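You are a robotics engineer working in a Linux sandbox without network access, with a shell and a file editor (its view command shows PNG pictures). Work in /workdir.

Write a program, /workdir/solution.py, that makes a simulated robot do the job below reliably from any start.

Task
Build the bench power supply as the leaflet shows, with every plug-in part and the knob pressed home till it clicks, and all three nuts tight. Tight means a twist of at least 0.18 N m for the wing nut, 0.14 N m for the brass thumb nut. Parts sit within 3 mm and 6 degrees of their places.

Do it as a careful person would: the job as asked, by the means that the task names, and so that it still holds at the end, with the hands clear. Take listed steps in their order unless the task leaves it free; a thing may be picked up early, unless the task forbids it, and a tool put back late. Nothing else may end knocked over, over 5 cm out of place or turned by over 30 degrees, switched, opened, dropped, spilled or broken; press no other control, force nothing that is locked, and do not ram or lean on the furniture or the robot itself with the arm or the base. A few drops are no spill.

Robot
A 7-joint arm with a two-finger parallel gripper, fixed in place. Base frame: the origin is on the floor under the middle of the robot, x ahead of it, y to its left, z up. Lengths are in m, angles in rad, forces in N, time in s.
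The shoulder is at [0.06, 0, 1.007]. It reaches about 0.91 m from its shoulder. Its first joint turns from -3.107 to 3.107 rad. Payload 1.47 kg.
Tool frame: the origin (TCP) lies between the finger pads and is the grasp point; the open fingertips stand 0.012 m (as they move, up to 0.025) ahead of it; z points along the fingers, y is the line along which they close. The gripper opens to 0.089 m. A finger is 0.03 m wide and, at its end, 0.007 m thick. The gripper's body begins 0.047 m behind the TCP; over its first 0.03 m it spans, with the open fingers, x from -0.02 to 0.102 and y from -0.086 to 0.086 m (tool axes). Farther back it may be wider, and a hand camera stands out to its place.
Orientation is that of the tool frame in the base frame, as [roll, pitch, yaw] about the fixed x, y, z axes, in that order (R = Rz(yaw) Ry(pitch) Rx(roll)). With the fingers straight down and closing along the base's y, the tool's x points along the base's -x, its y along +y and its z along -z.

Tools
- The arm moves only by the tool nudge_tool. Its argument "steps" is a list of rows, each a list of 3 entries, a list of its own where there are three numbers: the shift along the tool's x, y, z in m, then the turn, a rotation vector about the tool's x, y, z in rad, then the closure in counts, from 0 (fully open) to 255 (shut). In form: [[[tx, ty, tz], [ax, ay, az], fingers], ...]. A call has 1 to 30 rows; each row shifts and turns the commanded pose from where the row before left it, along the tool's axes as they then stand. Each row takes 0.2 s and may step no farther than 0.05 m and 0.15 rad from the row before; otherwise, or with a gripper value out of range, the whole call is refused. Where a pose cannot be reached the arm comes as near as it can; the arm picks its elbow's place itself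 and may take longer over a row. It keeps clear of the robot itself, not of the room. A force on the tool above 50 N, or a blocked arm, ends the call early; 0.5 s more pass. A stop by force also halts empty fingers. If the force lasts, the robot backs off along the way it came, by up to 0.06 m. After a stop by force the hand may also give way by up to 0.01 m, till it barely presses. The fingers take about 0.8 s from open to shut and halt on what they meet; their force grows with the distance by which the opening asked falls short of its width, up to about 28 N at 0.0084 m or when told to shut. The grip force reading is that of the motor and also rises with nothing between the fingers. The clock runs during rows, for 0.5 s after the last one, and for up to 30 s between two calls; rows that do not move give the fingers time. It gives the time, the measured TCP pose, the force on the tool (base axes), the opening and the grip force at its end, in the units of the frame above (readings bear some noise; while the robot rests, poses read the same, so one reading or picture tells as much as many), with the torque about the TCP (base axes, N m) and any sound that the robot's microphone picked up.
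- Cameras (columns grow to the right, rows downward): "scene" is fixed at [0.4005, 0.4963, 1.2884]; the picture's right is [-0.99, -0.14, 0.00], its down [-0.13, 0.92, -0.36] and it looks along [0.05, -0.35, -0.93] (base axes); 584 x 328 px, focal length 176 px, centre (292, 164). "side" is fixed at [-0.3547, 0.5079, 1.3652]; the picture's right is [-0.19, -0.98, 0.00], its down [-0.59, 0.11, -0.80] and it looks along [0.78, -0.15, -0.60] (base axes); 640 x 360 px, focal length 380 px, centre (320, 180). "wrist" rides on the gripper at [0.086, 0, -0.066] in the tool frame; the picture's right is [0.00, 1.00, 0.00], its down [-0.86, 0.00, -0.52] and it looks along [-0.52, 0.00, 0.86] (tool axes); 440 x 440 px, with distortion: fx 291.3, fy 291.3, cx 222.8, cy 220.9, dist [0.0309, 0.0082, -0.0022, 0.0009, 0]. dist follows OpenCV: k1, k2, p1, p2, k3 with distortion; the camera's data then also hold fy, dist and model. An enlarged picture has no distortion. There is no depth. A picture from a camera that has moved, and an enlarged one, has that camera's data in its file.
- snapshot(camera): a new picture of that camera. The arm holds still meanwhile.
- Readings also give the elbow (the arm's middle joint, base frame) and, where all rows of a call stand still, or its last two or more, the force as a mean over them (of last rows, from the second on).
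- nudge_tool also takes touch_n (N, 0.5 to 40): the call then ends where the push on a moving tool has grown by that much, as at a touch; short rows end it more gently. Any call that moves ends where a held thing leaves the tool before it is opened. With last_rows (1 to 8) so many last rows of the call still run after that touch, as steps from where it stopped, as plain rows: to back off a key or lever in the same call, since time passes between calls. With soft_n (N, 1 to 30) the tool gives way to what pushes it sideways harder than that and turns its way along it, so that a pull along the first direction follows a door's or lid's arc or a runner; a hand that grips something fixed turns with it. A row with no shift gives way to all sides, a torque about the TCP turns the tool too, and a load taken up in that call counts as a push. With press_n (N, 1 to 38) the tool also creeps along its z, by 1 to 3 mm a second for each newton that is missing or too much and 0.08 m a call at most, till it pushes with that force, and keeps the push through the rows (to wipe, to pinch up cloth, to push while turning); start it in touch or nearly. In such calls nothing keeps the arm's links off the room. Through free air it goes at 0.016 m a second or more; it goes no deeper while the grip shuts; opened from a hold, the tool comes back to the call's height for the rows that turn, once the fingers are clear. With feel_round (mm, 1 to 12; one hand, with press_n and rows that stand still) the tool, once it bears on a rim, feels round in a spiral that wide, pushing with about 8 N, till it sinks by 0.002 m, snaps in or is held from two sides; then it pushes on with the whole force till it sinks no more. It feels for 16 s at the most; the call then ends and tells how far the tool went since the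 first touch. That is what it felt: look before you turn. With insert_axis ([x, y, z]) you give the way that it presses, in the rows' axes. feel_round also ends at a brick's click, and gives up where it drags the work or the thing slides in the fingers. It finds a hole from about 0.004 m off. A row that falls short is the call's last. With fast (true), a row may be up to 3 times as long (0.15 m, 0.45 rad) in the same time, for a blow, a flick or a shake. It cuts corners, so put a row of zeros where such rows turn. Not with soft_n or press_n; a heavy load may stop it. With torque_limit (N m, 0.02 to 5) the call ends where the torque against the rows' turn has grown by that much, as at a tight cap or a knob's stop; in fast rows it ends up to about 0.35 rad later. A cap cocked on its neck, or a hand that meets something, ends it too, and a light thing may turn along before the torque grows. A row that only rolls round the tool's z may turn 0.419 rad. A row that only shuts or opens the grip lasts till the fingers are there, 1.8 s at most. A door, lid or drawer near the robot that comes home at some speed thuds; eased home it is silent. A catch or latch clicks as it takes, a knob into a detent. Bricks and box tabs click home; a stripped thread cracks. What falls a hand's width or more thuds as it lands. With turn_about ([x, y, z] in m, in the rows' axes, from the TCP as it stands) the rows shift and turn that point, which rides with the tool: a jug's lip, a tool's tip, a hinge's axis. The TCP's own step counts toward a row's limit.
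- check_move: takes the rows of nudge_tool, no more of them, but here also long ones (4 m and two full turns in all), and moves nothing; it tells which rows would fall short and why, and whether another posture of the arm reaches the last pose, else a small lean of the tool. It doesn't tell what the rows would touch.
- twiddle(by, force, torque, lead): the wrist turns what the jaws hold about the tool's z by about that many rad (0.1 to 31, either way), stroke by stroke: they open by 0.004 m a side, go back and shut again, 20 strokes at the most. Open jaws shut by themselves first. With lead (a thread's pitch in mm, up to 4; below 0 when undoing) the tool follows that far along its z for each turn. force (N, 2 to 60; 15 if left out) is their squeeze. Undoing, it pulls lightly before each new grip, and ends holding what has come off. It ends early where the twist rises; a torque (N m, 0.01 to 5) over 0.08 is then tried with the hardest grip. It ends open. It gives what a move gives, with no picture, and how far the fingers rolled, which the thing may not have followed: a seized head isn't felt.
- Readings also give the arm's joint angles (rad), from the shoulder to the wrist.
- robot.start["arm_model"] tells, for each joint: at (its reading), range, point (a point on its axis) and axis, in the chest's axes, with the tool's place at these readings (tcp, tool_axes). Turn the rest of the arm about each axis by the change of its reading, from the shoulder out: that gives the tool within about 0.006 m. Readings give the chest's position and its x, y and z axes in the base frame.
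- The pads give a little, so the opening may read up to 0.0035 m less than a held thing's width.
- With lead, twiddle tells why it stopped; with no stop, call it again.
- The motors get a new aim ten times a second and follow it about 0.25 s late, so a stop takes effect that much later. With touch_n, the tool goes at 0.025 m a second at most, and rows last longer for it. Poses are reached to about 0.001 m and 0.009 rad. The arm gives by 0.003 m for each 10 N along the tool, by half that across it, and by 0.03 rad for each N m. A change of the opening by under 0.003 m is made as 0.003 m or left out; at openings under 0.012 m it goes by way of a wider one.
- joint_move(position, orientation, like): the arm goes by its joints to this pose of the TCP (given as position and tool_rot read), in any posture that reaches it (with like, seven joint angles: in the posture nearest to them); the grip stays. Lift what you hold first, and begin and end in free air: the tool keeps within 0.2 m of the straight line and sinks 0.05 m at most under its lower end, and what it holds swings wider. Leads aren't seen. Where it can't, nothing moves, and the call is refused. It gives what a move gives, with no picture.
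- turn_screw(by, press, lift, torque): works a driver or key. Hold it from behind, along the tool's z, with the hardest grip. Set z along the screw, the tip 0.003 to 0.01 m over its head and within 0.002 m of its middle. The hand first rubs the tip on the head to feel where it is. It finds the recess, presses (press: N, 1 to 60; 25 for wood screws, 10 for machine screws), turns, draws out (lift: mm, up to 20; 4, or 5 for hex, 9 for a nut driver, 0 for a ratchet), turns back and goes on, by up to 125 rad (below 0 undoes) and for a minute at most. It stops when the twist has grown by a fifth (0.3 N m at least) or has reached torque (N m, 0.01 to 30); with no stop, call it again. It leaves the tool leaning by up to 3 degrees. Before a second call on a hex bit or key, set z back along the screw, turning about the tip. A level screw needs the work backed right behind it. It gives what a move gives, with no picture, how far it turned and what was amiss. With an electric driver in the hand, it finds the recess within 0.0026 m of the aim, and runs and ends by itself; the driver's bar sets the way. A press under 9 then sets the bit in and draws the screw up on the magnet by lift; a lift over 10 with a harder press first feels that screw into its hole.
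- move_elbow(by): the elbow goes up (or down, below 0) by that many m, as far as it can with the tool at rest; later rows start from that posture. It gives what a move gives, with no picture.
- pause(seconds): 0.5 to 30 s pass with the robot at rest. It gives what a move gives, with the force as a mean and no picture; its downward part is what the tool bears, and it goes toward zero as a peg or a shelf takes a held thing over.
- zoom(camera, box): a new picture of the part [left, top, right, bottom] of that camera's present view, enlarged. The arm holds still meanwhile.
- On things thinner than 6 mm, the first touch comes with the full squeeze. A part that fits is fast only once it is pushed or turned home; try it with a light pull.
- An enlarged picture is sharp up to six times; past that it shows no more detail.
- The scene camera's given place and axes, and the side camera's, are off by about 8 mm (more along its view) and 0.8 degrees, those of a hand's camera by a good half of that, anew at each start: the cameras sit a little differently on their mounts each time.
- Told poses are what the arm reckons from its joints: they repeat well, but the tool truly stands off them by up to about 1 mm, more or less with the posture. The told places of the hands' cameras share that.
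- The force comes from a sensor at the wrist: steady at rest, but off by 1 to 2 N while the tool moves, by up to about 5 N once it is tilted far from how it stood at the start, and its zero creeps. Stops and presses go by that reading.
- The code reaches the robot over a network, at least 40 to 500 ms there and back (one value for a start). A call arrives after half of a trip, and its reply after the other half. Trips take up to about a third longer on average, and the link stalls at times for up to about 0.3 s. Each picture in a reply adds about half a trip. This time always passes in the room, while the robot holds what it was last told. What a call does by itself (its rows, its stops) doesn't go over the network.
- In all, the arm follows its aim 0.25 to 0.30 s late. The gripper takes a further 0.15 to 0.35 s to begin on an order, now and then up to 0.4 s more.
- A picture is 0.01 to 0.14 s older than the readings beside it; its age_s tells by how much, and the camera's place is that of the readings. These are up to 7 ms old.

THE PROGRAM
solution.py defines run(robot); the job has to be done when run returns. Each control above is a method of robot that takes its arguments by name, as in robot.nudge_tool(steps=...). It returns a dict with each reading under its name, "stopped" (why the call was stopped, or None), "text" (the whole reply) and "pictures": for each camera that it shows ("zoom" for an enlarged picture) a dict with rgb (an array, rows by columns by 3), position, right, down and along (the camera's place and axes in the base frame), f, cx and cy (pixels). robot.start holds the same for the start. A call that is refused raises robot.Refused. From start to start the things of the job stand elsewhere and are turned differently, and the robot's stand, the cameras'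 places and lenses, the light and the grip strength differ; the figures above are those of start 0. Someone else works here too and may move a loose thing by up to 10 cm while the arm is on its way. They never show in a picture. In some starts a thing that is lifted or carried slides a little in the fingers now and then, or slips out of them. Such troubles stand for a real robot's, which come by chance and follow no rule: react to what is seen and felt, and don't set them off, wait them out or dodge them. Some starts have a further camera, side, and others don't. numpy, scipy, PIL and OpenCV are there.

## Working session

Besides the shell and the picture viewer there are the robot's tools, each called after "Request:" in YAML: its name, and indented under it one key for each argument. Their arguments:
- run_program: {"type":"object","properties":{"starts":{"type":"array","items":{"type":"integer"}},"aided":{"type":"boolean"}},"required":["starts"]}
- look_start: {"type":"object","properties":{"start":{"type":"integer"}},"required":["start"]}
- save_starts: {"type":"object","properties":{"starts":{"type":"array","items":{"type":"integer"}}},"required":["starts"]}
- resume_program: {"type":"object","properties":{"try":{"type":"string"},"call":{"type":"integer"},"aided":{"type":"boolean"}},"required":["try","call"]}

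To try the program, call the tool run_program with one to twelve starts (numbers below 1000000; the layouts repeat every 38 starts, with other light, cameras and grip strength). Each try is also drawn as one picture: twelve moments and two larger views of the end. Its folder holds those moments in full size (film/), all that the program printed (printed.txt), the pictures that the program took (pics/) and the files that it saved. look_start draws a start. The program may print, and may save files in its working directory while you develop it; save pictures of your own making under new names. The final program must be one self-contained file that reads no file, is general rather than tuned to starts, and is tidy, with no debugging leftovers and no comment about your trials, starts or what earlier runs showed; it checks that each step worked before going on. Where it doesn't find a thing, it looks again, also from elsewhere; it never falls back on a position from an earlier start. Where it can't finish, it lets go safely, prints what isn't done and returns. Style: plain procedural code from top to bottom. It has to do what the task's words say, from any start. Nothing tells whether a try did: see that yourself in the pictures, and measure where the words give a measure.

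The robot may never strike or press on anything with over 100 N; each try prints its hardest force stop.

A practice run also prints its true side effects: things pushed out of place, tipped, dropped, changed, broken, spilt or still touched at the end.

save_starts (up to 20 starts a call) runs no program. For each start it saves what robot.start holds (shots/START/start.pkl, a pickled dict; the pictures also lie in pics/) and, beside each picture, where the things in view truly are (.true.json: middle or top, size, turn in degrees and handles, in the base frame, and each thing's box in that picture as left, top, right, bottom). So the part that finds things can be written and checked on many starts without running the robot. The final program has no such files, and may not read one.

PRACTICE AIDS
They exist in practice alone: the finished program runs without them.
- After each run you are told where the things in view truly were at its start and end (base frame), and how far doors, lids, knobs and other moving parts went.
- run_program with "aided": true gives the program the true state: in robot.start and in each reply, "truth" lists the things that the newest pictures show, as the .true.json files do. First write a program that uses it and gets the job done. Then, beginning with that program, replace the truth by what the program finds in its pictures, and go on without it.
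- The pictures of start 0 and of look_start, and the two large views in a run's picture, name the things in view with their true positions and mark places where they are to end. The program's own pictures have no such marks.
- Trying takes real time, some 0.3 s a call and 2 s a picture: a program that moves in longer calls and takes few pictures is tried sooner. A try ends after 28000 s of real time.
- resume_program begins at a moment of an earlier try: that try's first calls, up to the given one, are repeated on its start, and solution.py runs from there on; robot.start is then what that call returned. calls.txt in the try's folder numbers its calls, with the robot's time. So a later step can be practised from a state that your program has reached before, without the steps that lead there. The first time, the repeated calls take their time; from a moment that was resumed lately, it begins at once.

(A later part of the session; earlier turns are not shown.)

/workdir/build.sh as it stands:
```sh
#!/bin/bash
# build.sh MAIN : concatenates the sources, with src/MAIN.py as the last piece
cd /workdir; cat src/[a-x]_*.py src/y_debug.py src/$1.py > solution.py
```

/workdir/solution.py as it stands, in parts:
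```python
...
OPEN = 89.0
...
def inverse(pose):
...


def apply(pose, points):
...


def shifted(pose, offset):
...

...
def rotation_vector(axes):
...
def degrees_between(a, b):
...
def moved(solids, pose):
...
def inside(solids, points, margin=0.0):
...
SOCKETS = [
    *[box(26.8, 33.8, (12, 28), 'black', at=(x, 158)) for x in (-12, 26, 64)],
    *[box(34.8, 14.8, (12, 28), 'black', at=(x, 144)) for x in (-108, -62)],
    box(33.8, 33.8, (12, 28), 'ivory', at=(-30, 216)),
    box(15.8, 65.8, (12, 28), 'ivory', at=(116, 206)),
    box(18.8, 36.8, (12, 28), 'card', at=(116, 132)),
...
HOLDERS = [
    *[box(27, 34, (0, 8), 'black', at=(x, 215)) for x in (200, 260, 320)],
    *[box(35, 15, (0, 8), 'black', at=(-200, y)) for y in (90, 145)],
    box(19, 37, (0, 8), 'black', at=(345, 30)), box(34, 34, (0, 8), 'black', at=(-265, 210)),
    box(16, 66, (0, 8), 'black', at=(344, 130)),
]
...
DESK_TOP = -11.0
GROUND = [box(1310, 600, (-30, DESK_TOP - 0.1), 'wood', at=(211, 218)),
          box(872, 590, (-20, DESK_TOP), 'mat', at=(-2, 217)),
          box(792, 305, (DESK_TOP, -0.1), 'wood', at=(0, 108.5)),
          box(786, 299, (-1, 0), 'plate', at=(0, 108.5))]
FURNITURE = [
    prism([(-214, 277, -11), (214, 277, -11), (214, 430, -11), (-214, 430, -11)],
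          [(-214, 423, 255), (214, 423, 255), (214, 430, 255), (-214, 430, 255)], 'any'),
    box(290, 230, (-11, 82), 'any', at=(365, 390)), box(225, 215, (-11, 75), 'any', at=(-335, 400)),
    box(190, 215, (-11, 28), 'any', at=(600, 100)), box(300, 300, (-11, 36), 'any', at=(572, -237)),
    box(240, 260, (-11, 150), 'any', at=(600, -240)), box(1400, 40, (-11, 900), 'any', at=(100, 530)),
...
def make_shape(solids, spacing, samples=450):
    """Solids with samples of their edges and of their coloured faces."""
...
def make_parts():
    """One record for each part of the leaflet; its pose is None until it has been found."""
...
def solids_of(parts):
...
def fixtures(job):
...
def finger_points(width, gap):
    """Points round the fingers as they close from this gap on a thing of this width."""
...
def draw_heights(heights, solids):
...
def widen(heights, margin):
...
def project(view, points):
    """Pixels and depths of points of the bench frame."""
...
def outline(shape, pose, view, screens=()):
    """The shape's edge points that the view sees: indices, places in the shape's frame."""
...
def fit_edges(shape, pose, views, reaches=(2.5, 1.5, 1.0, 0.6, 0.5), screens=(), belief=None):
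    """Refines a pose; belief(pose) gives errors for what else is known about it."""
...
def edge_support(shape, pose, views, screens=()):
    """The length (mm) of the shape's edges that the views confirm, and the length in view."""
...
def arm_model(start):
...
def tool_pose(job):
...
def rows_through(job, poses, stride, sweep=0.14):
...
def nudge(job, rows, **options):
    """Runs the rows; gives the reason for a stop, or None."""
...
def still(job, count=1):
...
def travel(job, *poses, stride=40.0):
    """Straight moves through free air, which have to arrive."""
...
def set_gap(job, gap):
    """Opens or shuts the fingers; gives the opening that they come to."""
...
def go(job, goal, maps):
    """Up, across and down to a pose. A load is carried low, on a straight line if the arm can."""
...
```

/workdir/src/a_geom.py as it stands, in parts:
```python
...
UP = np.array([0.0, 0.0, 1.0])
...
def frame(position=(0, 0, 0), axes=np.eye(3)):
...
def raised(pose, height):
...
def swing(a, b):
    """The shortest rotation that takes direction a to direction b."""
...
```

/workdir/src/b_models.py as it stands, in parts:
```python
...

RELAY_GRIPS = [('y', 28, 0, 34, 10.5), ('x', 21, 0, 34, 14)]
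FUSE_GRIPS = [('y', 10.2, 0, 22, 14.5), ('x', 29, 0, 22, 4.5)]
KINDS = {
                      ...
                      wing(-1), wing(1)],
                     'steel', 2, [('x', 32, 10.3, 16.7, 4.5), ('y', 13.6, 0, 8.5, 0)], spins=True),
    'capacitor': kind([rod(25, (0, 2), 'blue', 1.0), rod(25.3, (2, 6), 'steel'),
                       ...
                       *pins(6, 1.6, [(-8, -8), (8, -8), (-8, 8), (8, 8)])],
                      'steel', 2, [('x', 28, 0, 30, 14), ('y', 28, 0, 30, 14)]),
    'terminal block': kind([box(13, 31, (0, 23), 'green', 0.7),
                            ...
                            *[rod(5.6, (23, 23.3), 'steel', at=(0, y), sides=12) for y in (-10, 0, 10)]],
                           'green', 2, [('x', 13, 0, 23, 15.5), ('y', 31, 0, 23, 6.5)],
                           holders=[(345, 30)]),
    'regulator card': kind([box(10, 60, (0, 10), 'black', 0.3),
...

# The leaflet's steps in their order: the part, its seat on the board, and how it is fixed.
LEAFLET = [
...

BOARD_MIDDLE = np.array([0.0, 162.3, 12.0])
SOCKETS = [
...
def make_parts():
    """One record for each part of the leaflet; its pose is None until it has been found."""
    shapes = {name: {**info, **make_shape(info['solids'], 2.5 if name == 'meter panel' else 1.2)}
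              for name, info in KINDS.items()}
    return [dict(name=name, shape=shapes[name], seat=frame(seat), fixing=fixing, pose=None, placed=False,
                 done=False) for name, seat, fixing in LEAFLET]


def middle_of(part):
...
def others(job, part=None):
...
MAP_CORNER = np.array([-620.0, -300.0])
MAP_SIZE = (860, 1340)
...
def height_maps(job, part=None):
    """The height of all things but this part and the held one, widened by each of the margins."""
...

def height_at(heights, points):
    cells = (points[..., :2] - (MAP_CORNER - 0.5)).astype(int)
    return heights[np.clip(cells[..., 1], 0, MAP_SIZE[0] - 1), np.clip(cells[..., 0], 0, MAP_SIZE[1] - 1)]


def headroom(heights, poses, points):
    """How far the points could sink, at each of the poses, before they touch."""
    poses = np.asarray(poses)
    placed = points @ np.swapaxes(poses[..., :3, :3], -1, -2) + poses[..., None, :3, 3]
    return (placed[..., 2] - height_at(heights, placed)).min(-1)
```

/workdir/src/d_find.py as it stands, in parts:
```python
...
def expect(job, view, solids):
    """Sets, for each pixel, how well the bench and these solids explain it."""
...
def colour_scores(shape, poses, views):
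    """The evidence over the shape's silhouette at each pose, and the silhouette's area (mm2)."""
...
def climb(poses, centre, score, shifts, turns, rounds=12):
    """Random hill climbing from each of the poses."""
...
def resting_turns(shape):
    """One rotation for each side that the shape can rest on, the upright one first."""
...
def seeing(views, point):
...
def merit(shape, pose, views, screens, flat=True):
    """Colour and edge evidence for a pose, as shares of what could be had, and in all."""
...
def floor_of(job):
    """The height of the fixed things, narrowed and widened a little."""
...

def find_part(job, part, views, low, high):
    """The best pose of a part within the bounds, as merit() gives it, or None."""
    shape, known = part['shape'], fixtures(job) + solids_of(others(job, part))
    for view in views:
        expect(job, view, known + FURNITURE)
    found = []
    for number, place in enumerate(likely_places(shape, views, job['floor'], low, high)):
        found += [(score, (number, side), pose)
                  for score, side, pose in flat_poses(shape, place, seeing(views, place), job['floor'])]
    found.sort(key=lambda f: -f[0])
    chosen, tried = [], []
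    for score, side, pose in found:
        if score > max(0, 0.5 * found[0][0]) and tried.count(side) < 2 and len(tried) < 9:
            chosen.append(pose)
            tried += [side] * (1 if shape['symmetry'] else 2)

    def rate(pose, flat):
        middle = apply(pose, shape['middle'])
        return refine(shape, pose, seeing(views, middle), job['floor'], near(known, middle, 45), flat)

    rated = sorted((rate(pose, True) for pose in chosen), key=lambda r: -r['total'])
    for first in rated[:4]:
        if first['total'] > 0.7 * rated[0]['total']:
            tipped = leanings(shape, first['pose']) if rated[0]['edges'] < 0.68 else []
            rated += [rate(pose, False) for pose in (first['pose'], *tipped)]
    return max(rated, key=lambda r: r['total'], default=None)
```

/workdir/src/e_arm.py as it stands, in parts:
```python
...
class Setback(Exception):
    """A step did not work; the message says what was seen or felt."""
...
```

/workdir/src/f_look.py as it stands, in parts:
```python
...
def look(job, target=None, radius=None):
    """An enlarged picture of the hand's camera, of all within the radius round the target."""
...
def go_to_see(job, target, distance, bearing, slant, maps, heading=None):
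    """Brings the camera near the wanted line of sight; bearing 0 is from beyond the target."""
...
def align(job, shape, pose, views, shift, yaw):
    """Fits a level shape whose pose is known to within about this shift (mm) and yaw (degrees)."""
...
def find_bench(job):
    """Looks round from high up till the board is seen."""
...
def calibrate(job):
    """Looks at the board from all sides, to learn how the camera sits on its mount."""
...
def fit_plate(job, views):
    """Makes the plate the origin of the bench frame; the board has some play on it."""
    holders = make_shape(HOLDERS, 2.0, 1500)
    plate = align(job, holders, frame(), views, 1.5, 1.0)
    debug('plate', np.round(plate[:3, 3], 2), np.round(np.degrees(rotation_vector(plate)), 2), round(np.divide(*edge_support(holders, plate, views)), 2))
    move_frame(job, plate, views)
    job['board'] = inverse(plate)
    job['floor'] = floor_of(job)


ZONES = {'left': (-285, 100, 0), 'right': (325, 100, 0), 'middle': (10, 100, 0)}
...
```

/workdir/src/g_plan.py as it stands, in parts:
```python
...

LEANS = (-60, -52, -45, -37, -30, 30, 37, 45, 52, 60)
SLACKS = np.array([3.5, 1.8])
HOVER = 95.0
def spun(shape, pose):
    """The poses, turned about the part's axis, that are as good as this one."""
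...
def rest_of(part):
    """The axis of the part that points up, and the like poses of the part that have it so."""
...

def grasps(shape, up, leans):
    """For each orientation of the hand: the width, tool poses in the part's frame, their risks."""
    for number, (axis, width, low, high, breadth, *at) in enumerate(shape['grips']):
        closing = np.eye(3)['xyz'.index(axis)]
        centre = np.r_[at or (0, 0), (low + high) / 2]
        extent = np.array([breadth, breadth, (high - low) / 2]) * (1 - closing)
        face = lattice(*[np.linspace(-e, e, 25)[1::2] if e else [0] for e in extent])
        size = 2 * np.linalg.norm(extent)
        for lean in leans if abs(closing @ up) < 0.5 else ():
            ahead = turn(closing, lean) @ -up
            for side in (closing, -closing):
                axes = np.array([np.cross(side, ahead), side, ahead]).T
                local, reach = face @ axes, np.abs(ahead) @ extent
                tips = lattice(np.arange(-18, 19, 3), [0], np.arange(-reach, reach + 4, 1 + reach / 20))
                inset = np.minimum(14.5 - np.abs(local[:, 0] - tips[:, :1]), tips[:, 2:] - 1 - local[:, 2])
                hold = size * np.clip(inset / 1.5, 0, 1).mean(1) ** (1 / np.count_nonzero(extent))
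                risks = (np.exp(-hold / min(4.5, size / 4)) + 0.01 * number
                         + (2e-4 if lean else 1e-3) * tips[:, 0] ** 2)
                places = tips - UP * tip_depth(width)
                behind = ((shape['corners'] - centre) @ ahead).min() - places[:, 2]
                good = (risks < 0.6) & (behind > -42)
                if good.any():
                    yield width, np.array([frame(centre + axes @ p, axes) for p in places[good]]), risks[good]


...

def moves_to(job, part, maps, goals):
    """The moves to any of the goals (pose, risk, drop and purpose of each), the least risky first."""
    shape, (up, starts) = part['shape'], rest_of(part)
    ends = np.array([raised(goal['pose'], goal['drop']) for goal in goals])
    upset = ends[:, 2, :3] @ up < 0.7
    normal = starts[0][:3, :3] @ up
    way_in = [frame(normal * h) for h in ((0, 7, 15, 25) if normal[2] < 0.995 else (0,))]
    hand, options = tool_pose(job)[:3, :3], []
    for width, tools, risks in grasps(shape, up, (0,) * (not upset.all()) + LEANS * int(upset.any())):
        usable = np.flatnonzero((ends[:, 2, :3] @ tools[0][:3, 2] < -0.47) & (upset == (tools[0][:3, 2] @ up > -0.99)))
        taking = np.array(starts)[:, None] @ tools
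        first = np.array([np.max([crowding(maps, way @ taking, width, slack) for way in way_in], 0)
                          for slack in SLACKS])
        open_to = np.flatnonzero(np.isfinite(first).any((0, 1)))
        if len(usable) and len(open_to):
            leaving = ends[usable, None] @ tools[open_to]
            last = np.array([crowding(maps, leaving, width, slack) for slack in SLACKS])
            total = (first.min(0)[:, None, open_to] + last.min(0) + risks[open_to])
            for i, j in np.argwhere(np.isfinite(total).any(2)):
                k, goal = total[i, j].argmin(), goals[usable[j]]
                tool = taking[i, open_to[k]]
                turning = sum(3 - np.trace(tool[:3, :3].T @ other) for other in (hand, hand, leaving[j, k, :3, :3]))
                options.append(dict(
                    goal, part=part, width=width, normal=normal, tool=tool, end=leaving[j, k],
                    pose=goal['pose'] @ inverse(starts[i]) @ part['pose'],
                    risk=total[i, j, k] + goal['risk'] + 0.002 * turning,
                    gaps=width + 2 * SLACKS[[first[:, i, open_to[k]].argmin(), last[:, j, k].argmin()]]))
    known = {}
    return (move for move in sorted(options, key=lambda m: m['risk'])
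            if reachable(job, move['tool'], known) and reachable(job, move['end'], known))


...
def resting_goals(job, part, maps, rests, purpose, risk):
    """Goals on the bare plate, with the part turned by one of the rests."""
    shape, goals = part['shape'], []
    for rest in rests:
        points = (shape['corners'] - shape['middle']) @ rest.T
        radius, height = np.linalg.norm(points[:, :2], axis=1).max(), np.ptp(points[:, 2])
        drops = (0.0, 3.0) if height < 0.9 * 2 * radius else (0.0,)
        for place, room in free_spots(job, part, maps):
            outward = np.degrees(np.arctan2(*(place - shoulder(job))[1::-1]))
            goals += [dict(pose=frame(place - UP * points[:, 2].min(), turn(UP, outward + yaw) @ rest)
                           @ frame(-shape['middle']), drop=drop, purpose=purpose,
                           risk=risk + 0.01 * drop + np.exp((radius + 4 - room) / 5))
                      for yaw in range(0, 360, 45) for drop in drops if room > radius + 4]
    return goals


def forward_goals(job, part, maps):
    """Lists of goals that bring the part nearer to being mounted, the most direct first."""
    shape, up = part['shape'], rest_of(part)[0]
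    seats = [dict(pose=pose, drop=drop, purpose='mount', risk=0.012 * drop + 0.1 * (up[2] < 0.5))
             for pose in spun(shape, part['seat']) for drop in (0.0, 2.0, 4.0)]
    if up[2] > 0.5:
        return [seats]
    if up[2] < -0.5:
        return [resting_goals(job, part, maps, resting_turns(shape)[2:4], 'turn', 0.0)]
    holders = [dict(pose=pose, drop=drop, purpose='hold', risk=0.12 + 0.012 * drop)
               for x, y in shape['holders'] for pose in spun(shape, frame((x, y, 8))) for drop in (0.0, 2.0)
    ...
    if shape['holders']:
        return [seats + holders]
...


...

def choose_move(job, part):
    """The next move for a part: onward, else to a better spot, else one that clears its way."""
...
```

View /workdir/tmp/t.png

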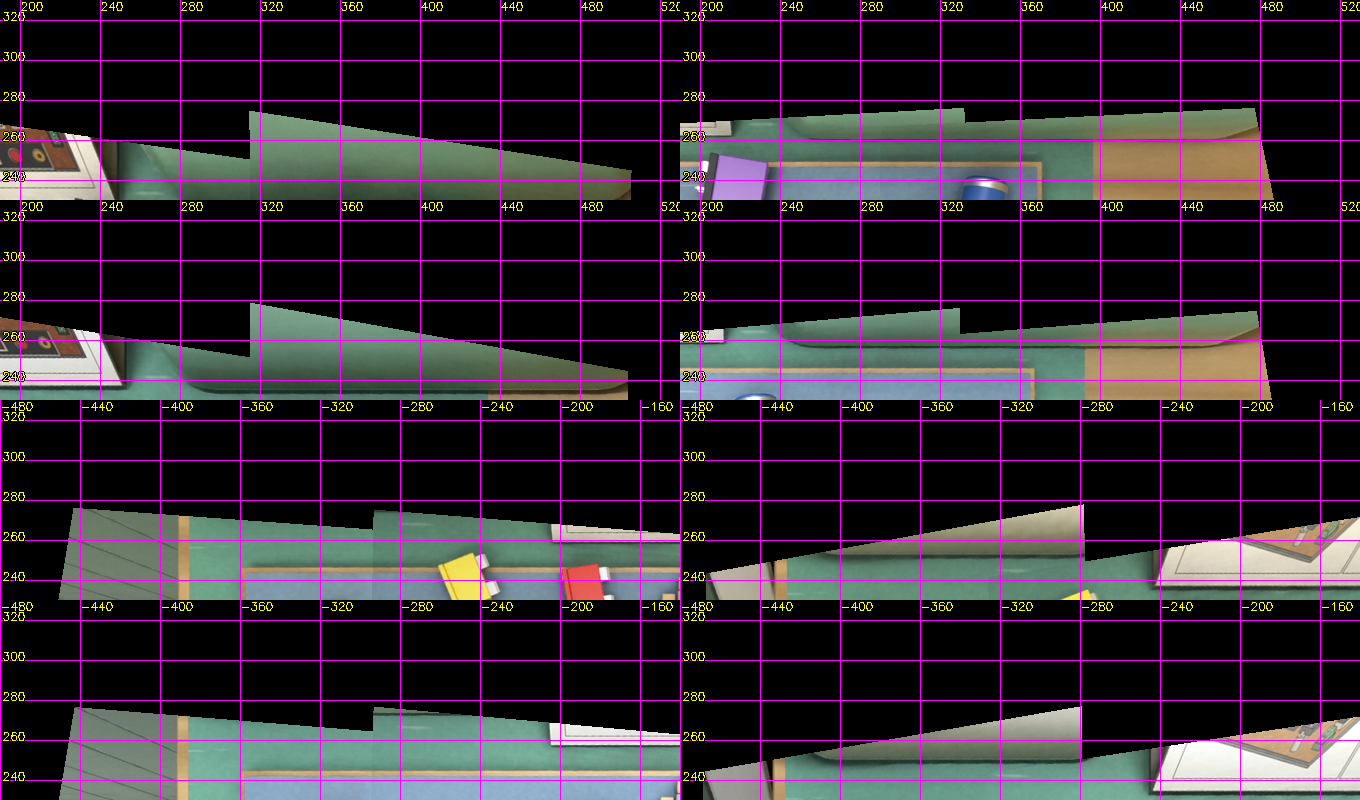

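```bash
cd /workdir && python - <<'E'
p='src/b_models.py'; s=open(p).read()
s=s.replace("RELAY_GRIPS = [('y', 28, 0, 34, 10.5), ('x', 21, 0, 34, 14)]","RELAY_GRIPS = [('y', 28, 0, 34, 10.5), ('x', 21, 0, 34, 14), ('z', 40.4, 14.2, 14.2, 2)]")
s=s.replace("FUSE_GRIPS = [('y', 10.2, 0, 22, 14.5), ('x', 29, 0, 22, 4.5)]","FUSE_GRIPS = [('y', 10.2, 0, 22, 14.5), ('x', 29, 0, 22, 4.5), ('z', 28, 8, 8, 1)]")
s=s.replace("[('x', 28, 0, 30, 14), ('y', 28, 0, 30, 14)]),","[('x', 28, 0, 30, 14), ('y', 28, 0, 30, 14), ('z', 36, 12, 12, 7)]),")
s=s.replace("""[('x', 13, 0, 23, 15.5), ('y', 31, 0, 23, 6.5)],
""","""[('x', 13, 0, 23, 15.5), ('y', 31, 0, 23, 6.5), ('z', 29.3, 8.6, 8.6, 1)],
""")
s=s.replace("""'steel', 2, [('x', 32, 10.3, 16.7, 4.5), ('y', 13.6, 0, 8.5, 0)], spins=True),""","""'steel', 2, [('x', 32, 10.3, 16.7, 4.5), ('y', 13.6, 0, 8.5, 0), ('z', 16.7, 8.3, 8.3, 2)],
                     spins=True),""")
a=s.index("# The leaflet's steps"); b=s.index("BOARD_MIDDLE =")
s=s[:a]+'''# The leaflet's steps in their order: the part, its seat, how it is fixed, and how far above its
# seat it meets its stud or socket.
LEAFLET = [
    ('rubber pad', (-97, 209, 12), 'slide', 45), ('transformer', (-97, 209, 14.6), 'slide', 42.4),
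    ('clamp disc', (-97, 209, 42.6), 'slide', 14.4), ('wing nut', (-97, 209, 48.6), 'screw', 8.4),
    ('capacitor', (20, 216, 12), 'plug', 12.2), ('capacitor', (64, 216, 12), 'plug', 12.2),
    ('rectifier', (-30, 216, 20), 'plug', 8),
    ('terminal block', (116, 132, 20), 'plug', 8), ('regulator card', (116, 206, 20), 'plug', 8),
    ('orange relay', (-12, 158, 20), 'plug', 8), ('white relay', (26, 158, 20), 'plug', 8),
    ('purple relay', (64, 158, 20), 'plug', 8),
    ('yellow fuse', (-62, 144, 20), 'plug', 8), ('red fuse', (-108, 144, 20), 'plug', 8),
    ('spacer', (-75, 100, 12), 'slide', 47), ('spacer', (75, 100, 12), 'slide', 47),
    ('meter panel', (0, 100, 47), 'slide', 12),
    ('thumb nut', (-75, 100, 53), 'screw', 6), ('thumb nut', (75, 100, 53), 'screw', 6),
    ('knob', (34, 100, 55), 'plug', 9.3),
]

'''+s[b:]
s=s.replace("""    return [dict(name=name, shape=shapes[name], seat=frame(seat), fixing=fixing, pose=None, placed=False,
                 done=False) for name, seat, fixing in LEAFLET]""","""    return [dict(name=name, shape=shapes[name], seat=frame(seat), fixing=fixing, entry=entry,
                 pose=None, placed=False, done=False) for name, seat, fixing, entry in LEAFLET]""")
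s=s.replace("""    poses = np.asarray(poses)
    placed = points @ np.swapaxes(poses[..., :3, :3], -1, -2) + poses[..., None, :3, 3]
    return (placed[..., 2] - height_at(heights, placed)).min(-1)""","""    x, y, z = (np.asarray(poses, 'f4')[..., i, :] @ np.vstack([points.T, np.ones(len(points))]).astype('f4')
               for i in range(3))
    return (z - heights.take(cell(x, y))).min(-1)""")
s=s.replace("""def height_at(heights, points):
    cells = (points[..., :2] - (MAP_CORNER - 0.5)).astype(int)
    return heights[np.clip(cells[..., 1], 0, MAP_SIZE[0] - 1), np.clip(cells[..., 0], 0, MAP_SIZE[1] - 1)]
""","""def cell(x, y):
    left, front = (MAP_CORNER - 0.5).tolist()
    return (np.clip(y - front, 0, MAP_SIZE[0] - 1).astype('i4') * MAP_SIZE[1]
            + np.clip(x - left, 0, MAP_SIZE[1] - 1).astype('i4'))


def height_at(heights, points):
    return heights.take(cell(points[..., 0], points[..., 1]))
""")
open(p,'w').write(s)

p='src/g_plan.py'; s=open(p).read()
s=s.replace("""LEANS = (-60, -52, -45, -37, -30, 30, 37, 45, 52, 60)
""","""STRAIGHT, SLIGHT, STEEP = (0,), (-28, -14, 14, 28), (-60, -52, -45, -37, -30, 30, 37, 45, 52, 60)
""")
s=s.replace("""            for side in (closing, -closing):
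""","""            for side in (closing,) if abs(up[2]) and not shape['symmetry'] else (closing, -closing):
""")
s=s.replace("""                risks = (np.exp(-hold / min(4.5, size / 4)) + 0.01 * number
                         + (2e-4 if lean else 1e-3) * tips[:, 0] ** 2)
""","""                slipping = np.exp(-hold / min(4.5, size / 4))
                risks = slipping + 0.01 * number ** 3 + (2e-4 if lean in STEEP else 1e-3) * tips[:, 0] ** 2
""")
s=s.replace("""                good = (risks < 0.6) & (behind > -42)
""","""                good = (risks < 0.4) & (behind > -42) & (np.abs(slipping - np.roll(slipping, 1)) > 5e-4)
""")
s=s.replace("def moves_to(job, part, maps, goals):","def moves_to(job, part, maps, goals, leans):")
s=s.replace("""    upset = ends[:, 2, :3] @ up < 0.7
""","")
s=s.replace("""grasps(shape, up, (0,) * (not upset.all()) + LEANS * int(upset.any())):
        usable = np.flatnonzero((ends[:, 2, :3] @ tools[0][:3, 2] < -0.47) & (upset == (tools[0][:3, 2] @ up > -0.99)))
""","""grasps(shape, up, leans):
        usable = np.flatnonzero(ends[:, 2, :3] @ tools[0][:3, 2] < -0.47)
        if len(usable) == 0:
            continue
""")
s=s.replace("        if len(usable) and len(open_to):","        if len(open_to):")
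s=s.replace("risk=total[i, j, k] + goal['risk'] + 0.002 * turning,","risk=total[i, j, k] + goal['risk'] + 0.002 * turning + 0.06 * (leans == SLIGHT),")
a=s.index("def forward_goals"); b=s.index("def choose_move")
s=s[:a]+'''def onward_goals(job, part, maps):
    """Goals that bring the part nearer to being mounted, each lot with the hand's leans for it."""
    shape, up = part['shape'], rest_of(part)[0]
    drops, lift = ((0.0,), part['entry']) if part['fixing'] == 'screw' else ((0.0, 2.0, 4.0), 0)
    seats = [dict(pose=raised(pose, lift), drop=drop, purpose='mount', risk=0.012 * drop + 0.1 * (up[2] < 0.5))
             for pose in spun(shape, part['seat']) for drop in drops]
    if up[2] > 0.5:
        return [(seats, STRAIGHT), (seats, SLIGHT)]
    if up[2] < -0.5:
        return [(resting_goals(job, part, maps, resting_turns(shape)[2:4], 'turn', 0.0), STEEP)]
    holders = [dict(pose=pose, drop=drop, purpose='hold', risk=0.12 + 0.012 * drop)
               for x, y in shape['holders'] for pose in spun(shape, frame((x, y, 8))) for drop in (0.0, 2.0)
               if headroom(maps[3.0], pose, shape['body']) > -0.5]
    if shape['holders']:
        return [(seats + holders, STEEP)]
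    stands = resting_goals(job, part, maps, [np.eye(3)], 'turn', 0.0)
    return [(stands, STEEP), (seats if part['fixing'] == 'screw' else [], STEEP)]


def least_risky(job, part, maps, lots):
    best = dict(risk=np.inf)
    for goals, leans in lots:
        if goals and best['risk'] > 0.17:
            best = min(best, next(moves_to(job, part, maps, goals, leans), best), key=lambda m: m['risk'])
    return best


def onward_move(job, part, maps):
    return least_risky(job, part, maps, onward_goals(job, part, maps))


def shifting_move(job, part, maps, tried=()):
    """The best move that puts the part on a free spot with the same side up."""
    goals = resting_goals(job, part, maps, [swing(rest_of(part)[0] + 1e-9, UP)], 'shift', 0.1)
    goals = [goal for goal in goals if goal['name'] not in tried]
    return least_risky(job, part, maps, [(goals, STRAIGHT), (goals, SLIGHT)])


def choose_move(job, part):
    """The next move for a part: onward, else to a better spot, else one that clears its way."""
    maps = height_maps(job, part)
    best, tried = onward_move(job, part, maps), []
    while best['risk'] > 0.35 and len(tried) < 6:
        move = shifting_move(job, part, maps, tried)
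        if move['risk'] >= best['risk']:
            break
        tried.append(move['name'])
        after = onward_move(job, dict(part, pose=move['pose']), maps)['risk']
        best = min(best, dict(move, risk=move['risk'] + max(after - 0.15, 0)), key=lambda m: m['risk'])
    neighbours = sorted((p for p in others(job, part) if p['pose'] is not None and not p['placed']),
                        key=lambda p: np.linalg.norm(middle_of(p) - middle_of(part)) - p['shape']['radius'])
    for other in neighbours[:3]:
        move = shifting_move(job, other, height_maps(job, other)) if best['risk'] > 0.5 else best
        if move['risk'] < best['risk']:
            trial = dict(job, parts=[dict(p, pose=move['pose']) if p is other else p for p in job['parts']])
            maps = height_maps(trial, part)
            after = min(onward_move(trial, part, maps)['risk'], shifting_move(trial, part, maps)['risk'] + 0.1)
            best = min(best, dict(move, risk=move['risk'] + after), key=lambda m: m['risk'])
    if not np.isfinite(best['risk']):
        raise Setback('there is no room to take hold of it')
    return best
'''
s=s.replace("""drop=drop, purpose=purpose,
""","""drop=drop, purpose=purpose, name=(*place, yaw),
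""")
open(p,'w').write(s)
E
./build.sh z_survey; cd tmp; export OMP_NUM_THREADS=1; (python t_plan.py 0 1 > a.txt & python t_plan.py 4 7 > b.txt; wait); cat a.txt b.txt | grep -v '^  [a-z ]* mount 0.0[0-9] [^|]*$'
```

```text
start 0
  wing nut shift 0.35 [28l>28l w32 d0 s33 1s] | mount 0.21 [29l>60h w32 d0 s33 0s]
  capacito turn 0.04 [45h>45l w25 d0 s33 0s] | mount 0.01 [0>0 w25 d0 s33 0s]
  capacito turn 0.03 [29l>60h w25 d0 s33 0s] | mount 0.01 [0>0 w25 d0 s33 0s]
  rectifie turn 0.03 [29l>59h w28 d0 s33 1s] | mount 0.01 [0>0 w28 d0 s33 0s]
  terminal hold 0.23 [52h>37l w31 d0 s33 0s] | mount 0.02 [0>0 w13 d0 s33 0s]
  orange r shift 0.27 [14l>13l w40 d0 s33 1s] | turn 0.03 [29l>60h w28 d0 s33 0s] | mount 0.01 [0>0 w28 d0 s33 0s]
  white re shift 0.12 [0>0 w28 d0 s33 1s] | turn 0.03 [29l>60h w28 d0 s33 0s] | mount 0.03 [0>0 w28 d0 s33 0s]
  purple r shift 0.11 [0>0 w28 d0 s33 2s] | turn 0.02 [36h>53l w28 d0 s33 0s] | mount 0.01 [0>0 w28 d0 s33 0s]
  yellow f hold 0.26 [51l>37h w29 d0 s33 0s] | mount 0.01 [0>0 w10 d0 s33 0s]
  red fuse hold 0.28 [45h>45l w29 d0 s33 0s] | mount 0.01 [0>0 w10 d0 s33 0s]
  thumb nu mount 0.12 [0>0 w20 d0 s33 0s]
11.720873379
start 1
  wing nut turn 0.15 [51l>38h w32 d3 s33 0s] | mount 0.03 [0>0 w32 d0 s33 0s]
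  capacito shift 0.11 [0>0 w25 d0 s33 1s] | turn 0.04 [29l>60h w25 d0 s33 0s] | mount 0.01 [0>0 w25 d0 s33 0s]
  capacito turn 0.03 [29l>60h w25 d0 s33 0s] | mount 0.01 [0>0 w25 d0 s33 0s]
  rectifie turn 0.02 [29l>60h w28 d0 s33 1s] | mount 0.01 [0>0 w28 d0 s33 0s]
  terminal hold 0.26 [29l>60h w31 d2 s33 0s] | mount 0.02 [0>0 w13 d0 s33 0s]
  orange r turn 0.02 [30l>60h w28 d0 s33 0s] | mount 0.02 [0>0 w28 d0 s33 0s]
  white re turn 0.02 [30l>60h w28 d0 s33 0s] | mount 0.02 [0>0 w28 d0 s33 0s]
  purple r turn 0.02 [36h>53l w28 d0 s33 1s] | mount 0.01 [0>0 w28 d0 s33 0s]
  yellow f hold 0.30 [36l>53h w29 d2 s33 0s] | mount 0.01 [0>0 w10 d0 s33 0s]
  red fuse hold 0.28 [44l>45h w29 d0 s33 0s] | mount 0.01 [0>0 w10 d0 s33 0s]
  thumb nu mount 0.10 [3>0 w20 d0 s33 0s]
8.252049160999999
start 4
  capacito shift 0.13 [0>0 w25 d0 s33 1s] | turn 0.03 [44h>45l w25 d0 s33 0s] | mount 0.01 [0>0 w25 d0 s33 1s]
  capacito turn 0.31 [36h>53l w25 d0 s13 0s] | mount 0.01 [0>0 w25 d0 s33 0s]
  rectifie turn 0.03 [37l>53h w28 d0 s33 1s] | mount 0.01 [0>0 w28 d0 s33 0s]
  terminal shift 0.23 [0>0 w31 d0 s33 1s] | hold 0.25 [36l>53h w31 d2 s33 0s] | mount 0.01 [0>0 w13 d0 s33 0s]
  orange r shift 0.27 [14l>13l w40 d0 s33 1s] | turn 0.02 [29l>60h w28 d0 s33 0s] | mount 0.01 [0>0 w28 d0 s33 0s]
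  white re turn 0.26 [29h>60l w28 d0 s33 0s] | mount 0.01 [0>0 w28 d0 s33 0s]
  purple r turn 0.02 [30l>60h w28 d0 s33 0s] | mount 0.01 [0>0 w28 d0 s33 0s]
  yellow f shift 0.49 [0>0 w28 d0 s33 1s] | hold 0.26 [51h>37l w29 d0 s33 0s] | mount 0.02 [0>0 w10 d0 s33 0s]
  red fuse shift 0.28 [0>0 w29 d0 s33 0s] | hold 0.27 [51h>37l w29 d0 s33 0s] | mount 0.02 [0>0 w10 d0 s33 0s]
  thumb nu mount 0.10 [4l>0 w20 d0 s33 0s]
11.713829078
start 7
  rubber p mount 0.11 [3>0 w54 d4 s33 0s]
  wing nut turn 0.12 [58h>30l w32 d3 s33 0s] | mount 0.03 [0>0 w32 d0 s33 0s]
  capacito turn 0.03 [45h>45l w25 d0 s33 0s] | mount 0.01 [0>0 w25 d0 s33 0s]
  capacito shift 0.13 [2>0 w42 d0 s33 1s] | turn 0.04 [36h>53l w25 d0 s33 0s] | mount 0.01 [0>0 w25 d0 s33 0s]
  rectifie turn 0.04 [37h>53l w28 d0 s33 0s] | mount 0.02 [0>0 w28 d0 s33 0s]
  terminal hold 0.22 [35l>30h w31 d0 s33 0s] | mount 0.03 [0>0 w13 d0 s33 0s]
  orange r turn 0.02 [29l>60h w28 d0 s33 0s] | mount 0.02 [0>0 w21 d0 s33 0s]
  white re turn 0.04 [29l>60h w28 d0 s33 0s] | mount 0.01 [0>0 w28 d0 s33 0s]
  purple r shift 0.11 [0>0 w28 d0 s33 2s] | turn 0.02 [29l>59h w28 d0 s33 0s] | mount 0.02 [0>0 w28 d0 s33 0s]
  yellow f shift:red fuse 0.41 [1>0 w29 d0 s33 4s] | shift 0.26 [0>0 w29 d0 s33 2s] | hold 0.26 [51h>37l w29 d0 s33 0s] | mount 0.02 [0>0 w10 d0 s33 0s]
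  red fuse hold 0.26 [51l>37h w29 d0 s33 0s] | mount 0.02 [0>0 w10 d0 s33 0s]
15.988760868000002
```

```bash
cd /workdir
python - <<'E'
p='src/g_plan.py'; s=open(p).read()
s=s.replace("spun(shape, part['seat'])","spun(shape, job['board'] @ part['seat'])")
open(p,'w').write(s)
p='src/d_find.py'; s=open(p).read()
s=s.replace('''def find_part(job, part, views, low, high):
    """The best pose of a part within the bounds, as merit() gives it, or None."""''','''def find_part(job, part, views, low, high):
    """The best pose of a part within the bounds, as merit() gives it, or None."""''')
s=s.replace("""    rated = sorted((rate(pose, True) for pose in chosen), key=lambda r: -r['total'])
""","""    if part['pose'] is not None and seeing(views, middle_of(part)):
        chosen.append(part['pose'])
    rated = sorted((rate(pose, True) for pose in chosen), key=lambda r: -r['total'])
""")
open(p,'w').write(s)
p='src/f_look.py'; s=open(p).read()
a=s.index("ZONES = ")
s=s[:a]+'''ZONES = {'left': (-285, 100, 0), 'middle': (10, 100, 0), 'right': (325, 100, 0)}
DESK = ((-445, -85), (520, 290))

# The order in which parts are sought, the plainest first, and the stretch of x to try first.
SEARCH = {
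    'meter panel': (-110, 110),
    **dict.fromkeys(['transformer', 'rubber pad', 'clamp disc', 'rectifier', 'yellow fuse', 'red fuse',
                     'knob', 'wing nut'], (-445, -100)),
    **dict.fromkeys(['regulator card', 'capacitor', 'purple relay', 'orange relay', 'white relay',
                     'terminal block', 'thumb nut', 'spacer'], (100, 520)),
}


def survey_views(job, zone):
    """Pictures of a third of the desk, in four tiles from each of two sides."""
    middle, maps, views = np.array(ZONES[zone], float), height_maps(job), []
    for bearing in (-90, 90):
        go_to_see(job, middle, 420, bearing, 17, maps, heading=(0, 1, 0))
        views += [look(job, middle + (x, y, 0), 108) for x in (-92, 92) for y in (-92, 92)]
    return views


def convincing(found):
    return found is not None and found['edges'] > 0.42 and found['colour'] > 0


def survey(job):
    """Finds the plate and the parts."""
    views = {zone: survey_views(job, zone) for zone in ZONES}
    fit_plate(job, sum(views.values(), []))
    for part in sorted(job['parts'], key=lambda p: list(SEARCH).index(p['name'])):
        left, right = SEARCH[part['name']]
        shown = [v for zone in ZONES if left < ZONES[zone][0] < right for v in views[zone]]
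        found = find_part(job, part, shown, (left, DESK[0][1]), (right, DESK[1][1]))
        debug_found('survey', job, part, found, shown)
        if convincing(found):
            part['pose'] = found['pose']
            set_on_floor(job, part)


def set_on_floor(job, part):
    """Puts a part that seems to float or sink a little on what is under it; gives by how much."""
    in_holder = part['pose'][2, 2] > 0.95 and inside(HOLDERS, apply(part['pose'], [(0, 0, -4)])).any()
    error = float(headroom(job['floor'][0], part['pose'], part['shape']['body' if in_holder else 'hull']))
    error = error if abs(error) < 3.5 else 0.0
    part['pose'] = raised(part['pose'], -error)
    return error


def new_job(robot):
    ground = draw_heights(np.full(MAP_SIZE, DESK_TOP, 'f4'), GROUND + FURNITURE)
    return dict(robot=robot, reply=robot.start, arm=arm_model(robot.start), gap=OPEN,
                bench=frame(), board=frame(), mount=frame(), lens=robot.start['pictures']['wrist'],
                parts=make_parts(), held=None, cast=np.ones(3), sockets=make_shape(SOCKETS, 2.5, 3000),
                holders=make_shape(HOLDERS, 2.0, 1500), ground=ground, skyline=np.full(MAP_SIZE, -1e4, 'f4'))
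'''
s=s.replace("""    holders = make_shape(HOLDERS, 2.0, 1500)
    plate = align(job, holders, frame(), views, 1.5, 1.0)""","""    plate = align(job, job['holders'], frame(), views, 1.5, 1.0)""")
s=s.replace("edge_support(holders, plate, views)","edge_support(job['holders'], plate, views)")
open(p,'w').write(s)
E
cat > src/h_hand.py <<'E'


# ---------------------------------------------------------------- taking and placing

def creep(job, pose, back, heights, touch=4.0):
    """Closes in on a pose by stages, from the side of back, until the tool touches something.
    Gives how far short of the pose the tool stands, and whether it touched."""
    for height in heights:
        goal = shifted(pose, back * height)
        stride = np.clip(np.linalg.norm((goal - tool_pose(job))[:3, 3]) / 5, 1.0, 4.0)
        stopped = nudge(job, rows_through(job, [goal], stride), touch_n=touch)
        debug('  creep', height, np.round((tool_pose(job) - goal)[:3, 3], 2), np.round(np.degrees(rotation_vector(tool_pose(job)[:3, :3] @ goal[:3, :3].T)), 2), job['reply']['ft_force'], stopped)
        if stopped:
            break
    return float((tool_pose(job) - pose)[:3, 3] @ back), bool(stopped)


def look_closely(job, move):
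    """Finds the part anew on the way down to it; gives the arm's error in height there."""
    part = move['part']
    middle, radius = middle_of(part), part['shape']['radius']
    job['gap'] = move['gaps'][0]
    above = shifted(move['tool'], 25 * move['normal'])
    go(job, raised(above, HOVER - 25), height_maps(job))
    views = [look(job, middle, radius + 40)]
    travel(job, raised(above, 22))
    views.append(look(job, middle, radius + 12))
    found = find_part(job, part, views, middle[:2] - 35, middle[:2] + 35)
    debug_found('close', job, part, found, views)
    if not convincing(found):
        part['pose'] = None
        raise Setback('it is not where it was seen')
    part['pose'] = found['pose']
    return set_on_floor(job, part)


def approach(job, part):
    """Brings the hand over the part, or over one in its way; gives the move and the arm's error."""
    move = choose_move(job, part)
    for _ in range(3):
        debug_move(move)
        error, planned = look_closely(job, move), move
        move = choose_move(job, part)
        change = inverse(planned['tool']) @ move['tool']
        if move['part'] is planned['part'] and np.linalg.norm(change[:3, 3]) < 25 and np.trace(change[:3, :3]) > 2.8:
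            debug_move(move)
            return move, error
    return move, look_closely(job, move)


def take(job, move, error):
    """Grips the part and lifts it clear."""
    part, normal, width = move['part'], move['normal'], move['width']
    tool, pose = raised(move['tool'], error), raised(part['pose'], error)
    top = (apply(pose, part['shape']['corners']) @ normal).max()
    depth = top - (apply(tool, finger_points(width, move['gaps'][0])) @ normal).min()
    job['gap'] = move['gaps'][0]
    travel(job, shifted(tool, normal * (depth + 12)))
    short, touched = creep(job, tool, normal, (depth + 4, 3, 0))
    if short > 3:
        raise Setback(f'a finger met something {short:.0f} mm short of the grasp')
    if touched:
        travel(job, shifted(tool_pose(job), normal * 0.8))
    gap = set_gap(job, width - part['shape']['squeeze'])
    debug('  grip', width, gap, job['reply']['grip_force'], job['reply']['ft_force'], 'err', round(error, 2))
    if not width - 4.5 < gap < width + 2.5:
        set_gap(job, move['gaps'][0])
        raise Setback(f'the fingers closed to {gap:.0f} mm instead of {width:.0f} mm')
    job['held'], job['in hand'] = part, inverse(tool_pose(job)) @ pose
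    job['in hand'][1, 3] = (inverse(tool) @ pose)[1, 3]
    travel(job, shifted(tool_pose(job), normal * 14), stride=5.0)


def check_hold(job):
    """Measures how the held part sits between the pads."""
    part, tool, before = job['held'], tool_pose(job), job['in hand']
    shape, middle = part['shape'], apply(before, part['shape']['middle'])
    view = look(job, apply(tool, middle), shape['radius'] + 8)
    expect(job, view, fixtures(job) + solids_of(others(job)) + FURNITURE)

    def between_pads(start):
        def belief(pose):
            slide = inverse(tool) @ pose @ inverse(start)
            return np.r_[(apply(slide, middle) - middle) * (1, 3, 1), rotation_vector(slide) * (200, 20, 200)]
        return fit_edges(shape, tool @ start, [view], (1.5, 1.0, 0.7, 0.5, 0.4), belief=belief)

    slid, scores = climb(np.array([before] * 4), shape['middle'], lambda p: colour_scores(shape, tool @ p, [view])[0],
                         (4, 0, 4), (0, 12, 0))
    kept, other = (merit(shape, between_pads(start), [view], []) for start in (before, slid[scores.argmax()]))
    found = other if other['total'] > 1.15 * kept['total'] else kept
    job['in hand'] = inverse(tool) @ found['pose']
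    debug_found('held' + ('*' if found is other else ''), job, part, found, [view], tool @ before, tool)
    return found


def local_error(job, shape, pose):
    """How a fixed shape is seen to lie from here, against where it is thought to be."""
    view, middle = look(job), tool_pose(job)[:3, 3]
    screens = solids_of(others(job))
    if job['held']:
        screens += moved(job['held']['shape']['solids'], tool_pose(job) @ job['in hand'])

    def belief(other):
        error = other @ inverse(pose)
        return np.r_[(apply(error, middle) - middle) * 0.5, rotation_vector(error) * (1000, 1000, 100)]

    found = fit_edges(shape, pose, [view], (3.0, 2.0, 1.4, 1.0, 0.7), screens, belief)
    error = found @ inverse(pose)
    debug('  local', np.round(apply(error, middle) - middle, 2), np.round(np.degrees(rotation_vector(error)), 2), np.round(edge_support(shape, found, [view], screens)))
    debug_shot('local', view, shape, found, screens)
    return error


def release(job, gap):
    """Opens the fingers and lifts them clear of the part."""
    part = job['held']
    part['pose'], job['held'] = tool_pose(job) @ job['in hand'], None
    set_gap(job, gap)
    top = apply(part['pose'], part['shape']['corners'])[:, 2].max()
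    rise = top + 8 - apply(tool_pose(job), finger_points(gap, gap))[:, 2].min()
    travel(job, raised(tool_pose(job), max(rise, 8)), stride=8.0)


def set_down(job, move):
    """Stands or lays the held part on the plate."""
    go(job, raised(move['end'], 16), height_maps(job))
    check_hold(job)
    end = raised(move['pose'], move['drop']) @ inverse(job['in hand'])
    short, touched = creep(job, end, UP, (5, -3))
    debug('  down', round(short, 2), touched)
    if short > 4:
        raise Setback(f'it met something {short:.0f} mm above the plate')
    release(job, move['gaps'][1])
    set_on_floor(job, move['part'])


def press(job, force, rows=6, **options):
    """Pushes straight down; gives whether a click was heard."""
    nudge(job, still(job, rows), press_n=force, insert_axis=(-tool_pose(job)[2, :3]).tolist(), **options)
    debug('  press', force, options, job['reply']['text'])
    return 'click' in job['reply']['text']


def insert(job, move):
    """Lowers the held part onto its stud or into its socket or holder."""
    part, holding = move['part'], move['purpose'] == 'hold'
    entry = 6.0 if holding else 0.0 if part['fixing'] == 'screw' else part['entry']
    pins = 0.0 if holding else -part['shape']['corners'][:, 2].min()
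    go(job, raised(move['end'], entry + pins + 10 - move['drop']), height_maps(job))
    check_hold(job)
    error = local_error(job, job['holders'], frame()) if holding else local_error(job, job['sockets'], job['board'])
    end = error @ move['pose'] @ inverse(job['in hand'])
    short, touched = creep(job, end, UP, (entry + pins + 5, entry + 2, move['drop'] or -1.5))
    debug('  in', round(short, 2), touched, np.round((inverse(error) @ tool_pose(job) @ job['in hand'])[:3, 3], 2))
    return short, touched, end, error
E
cat > src/y_debug.py <<'E'


import pickle, time, zlib, base64
LOGF, SHOTS, CALLS = [], [], [0]
np.set_printoptions(suppress=True, precision=2, linewidth=200)
def debug(*a):
    if not LOGF: LOGF.append(open('log.txt', 'w'))
    print('%4d' % CALLS[0], *a, file=LOGF[0], flush=True)
def slim(v):
    return {k: x for k, x in v.items() if k in ('rgb', 'f', 'told', 'camera', 'centre', 'screens', 'range')}
class Counted:
    def __init__(self, robot): self.r = robot; self.start = robot.start; self.Refused = robot.Refused
    def __getattr__(self, name):
        def call(**k):
            CALLS[0] += 1
            r = getattr(self.r, name)(**k)
            with open('calls_full.txt', 'a') as f: print(CALLS[0], name, {a: (b if a != 'steps' else len(b)) for a, b in k.items()}, '\n   ', ' | '.join(r['text'].split('\n')), file=f)
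            return r
        return call
def debug_lean(t):
    return '%d%s' % (degrees_between(t[:3, 2], -UP), 'h' if t[2, 0] > 0.05 else 'l' if t[2, 0] < -0.05 else '')
def debug_move(m):
    debug(' move', m['part']['name'], m['purpose'], '%.2f' % m['risk'], debug_lean(m['tool']), debug_lean(m['end']), 'w', m['width'], 'drop', m['drop'], m['gaps'], 'tcp in part', apply(inverse(m['part']['pose']), m['tool'][:3, 3]), 'to', m['pose'][:3, 3])
def debug_shot(tag, view, shape, pose, screens=(), whole=True):
    size = 220
    c, d = project(view, apply(pose, shape['middle'])); h = shape['radius'] * 1.3 * view['f'] / d
    if whole: c, h = np.array([220, 220]), 220
    k = size / 2 / h; M = np.array([[k, 0, size / 2 - k * c[0]], [0, k, size / 2 - k * c[1]]])
    im = cv2.warpAffine(np.ascontiguousarray(view['rgb'][..., ::-1]), M, (size, size), flags=cv2.INTER_CUBIC)
    pts = outline(shape, pose, view, [*screens, *view['screens']])[1]
    for p in project(view, apply(pose, pts))[0] * k + M[:, 2]:
        cv2.circle(im, tuple(np.round(p).astype(int).tolist()), 0, (255, 0, 255) if shape.get('colour') not in ('purple', 'red', 'rubber') else (0, 255, 0), -1)
    t = '%d %s' % (CALLS[0], tag); cv2.putText(im, t, (2, 11), 0, 0.4, (0, 0, 0), 2); cv2.putText(im, t, (2, 11), 0, 0.4, (0, 255, 255), 1)
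    SHOTS.append(1); cv2.imwrite('s%03d_%s.jpg' % (len(SHOTS), tag.split()[0].strip('*')), im, [1, 92])
def debug_found(tag, job, part, found, views, before=None, axes=None):
    if found is None: return debug(' ', tag, part['name'], 'NONE')
    pose = found['pose']; before = part['pose'] if before is None else before; m = apply(pose, part['shape']['middle'])
    A = np.eye(3) if axes is None else axes[:3, :3]
    change = '' if before is None else ((m - apply(before, part['shape']['middle'])) @ A, np.degrees(rotation_vector(pose[:3, :3] @ before[:3, :3].T)) @ A)
    debug(' ', tag, part['name'], 'c%.2f e%.2f' % (found['colour'], found['edges']), '' if found['flat'] else 'LEAN', m, 'up', pose[2, :3], *change)
    vs = sorted(seeing(views, m), key=lambda v: -v['f'] / v['range'] if tag != 'survey' else np.abs(project(v, m)[0] - 220).max())
    if vs: debug_shot('%s %.2f %.2f' % (tag, found['colour'], found['edges']), vs[0], part['shape'], pose, whole=False)
    if tag != 'survey': pickle.dump(dict(views=[slim(v) for v in views], state=debug_state(job), index=[p is part for p in job['parts']].index(True), found=found, before=before, tool=tool_pose(job)), open('v%04d_%s.pkl' % (CALLS[0], tag.strip('*')), 'wb'))
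def debug_state(job):
    s = {k: v for k, v in job.items() if k not in ('robot', 'parts', 'held', 'sockets', 'holders', 'ground', 'skyline', 'floor', 'lens', 'reply')}
    s['lens'] = dict({k: v for k, v in job['lens'].items() if k in ('f', 'cx', 'cy')}, rgb=np.zeros((440, 1), 'u1'))
    s['reply'] = {k: v for k, v in job['reply'].items() if k != 'pictures'}
    s['parts'] = [{k: p[k] for k in p if k not in ('shape', 'seat', 'entry', 'fixing')} for p in job['parts']]
    s['held'] = next((i for i, p in enumerate(job['parts']) if p is job['held']), None)
    return s
def debug_save(job, tag=''):
    debug('CHECKPOINT', tag, 'clock %.0f cpu %.0f' % (job['reply']['clock'], time.process_time())); pickle.dump(debug_state(job), open('c%04d.pkl' % CALLS[0], 'wb'))
def debug_load(robot, s):
    if isinstance(s, str): s = pickle.loads(zlib.decompress(base64.b64decode(s)))
    ground = draw_heights(np.full(MAP_SIZE, DESK_TOP, 'f4'), GROUND + FURNITURE)
    job = dict(s, robot=robot, parts=make_parts(), sockets=make_shape(SOCKETS, 2.5, 3000), holders=make_shape(HOLDERS, 2.0, 1500), ground=ground, skyline=widen(ground, 45))
    for p, q in zip(job['parts'], s['parts']): p.update(q)
    job['held'] = None if s['held'] is None else job['parts'][s['held']]; job['floor'] = floor_of(job)
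    return job
STATE = None
E
cat > build.sh <<'E'
#!/bin/bash
# build.sh MAIN [CHECKPOINT.pkl] : concatenates the sources, with src/MAIN.py as the last piece
cd /workdir; cat src/[a-x]_*.py src/y_debug.py > solution.py
if [ -n "$2" ]; then python -c "
import zlib,base64,sys,re
print('STATE =',repr(base64.b64encode(zlib.compress(open('$2','rb').read())).decode())); print('CALLS[0] =',int('$2'[-8:-4]))" >> solution.py; fi
cat src/$1.py >> solution.py
E
cat > src/z_exp.py <<'E'
def run(robot):
    robot = Counted(robot)
    if STATE: job = debug_load(robot, STATE)
    else:
        job = new_job(robot); find_bench(job); calibrate(job); survey(job); debug_save(job)
        maps = height_maps(job); V = []
        for t in ((350, 300, 40.), (-330, 310, 40.)):
            for b in (-90, 90, 180):
                go_to_see(job, np.array(t), 350, b, 25, maps, heading=(0, 1, 0)); V.append(slim(look(job, np.array(t), 170)))
        pickle.dump(V, open('bins.pkl', 'wb'))
    for part in job['parts'][:3]:
        move, error = approach(job, part)
        take(job, move, error)
        insert(job, move)
        release(job, move['gaps'][1]); part['placed'] = True; part['pose'] = job['board'] @ part['seat']
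        debug_save(job)
E
./build.sh z_exp; python -c "import solution"
```

```text
(no output)
```

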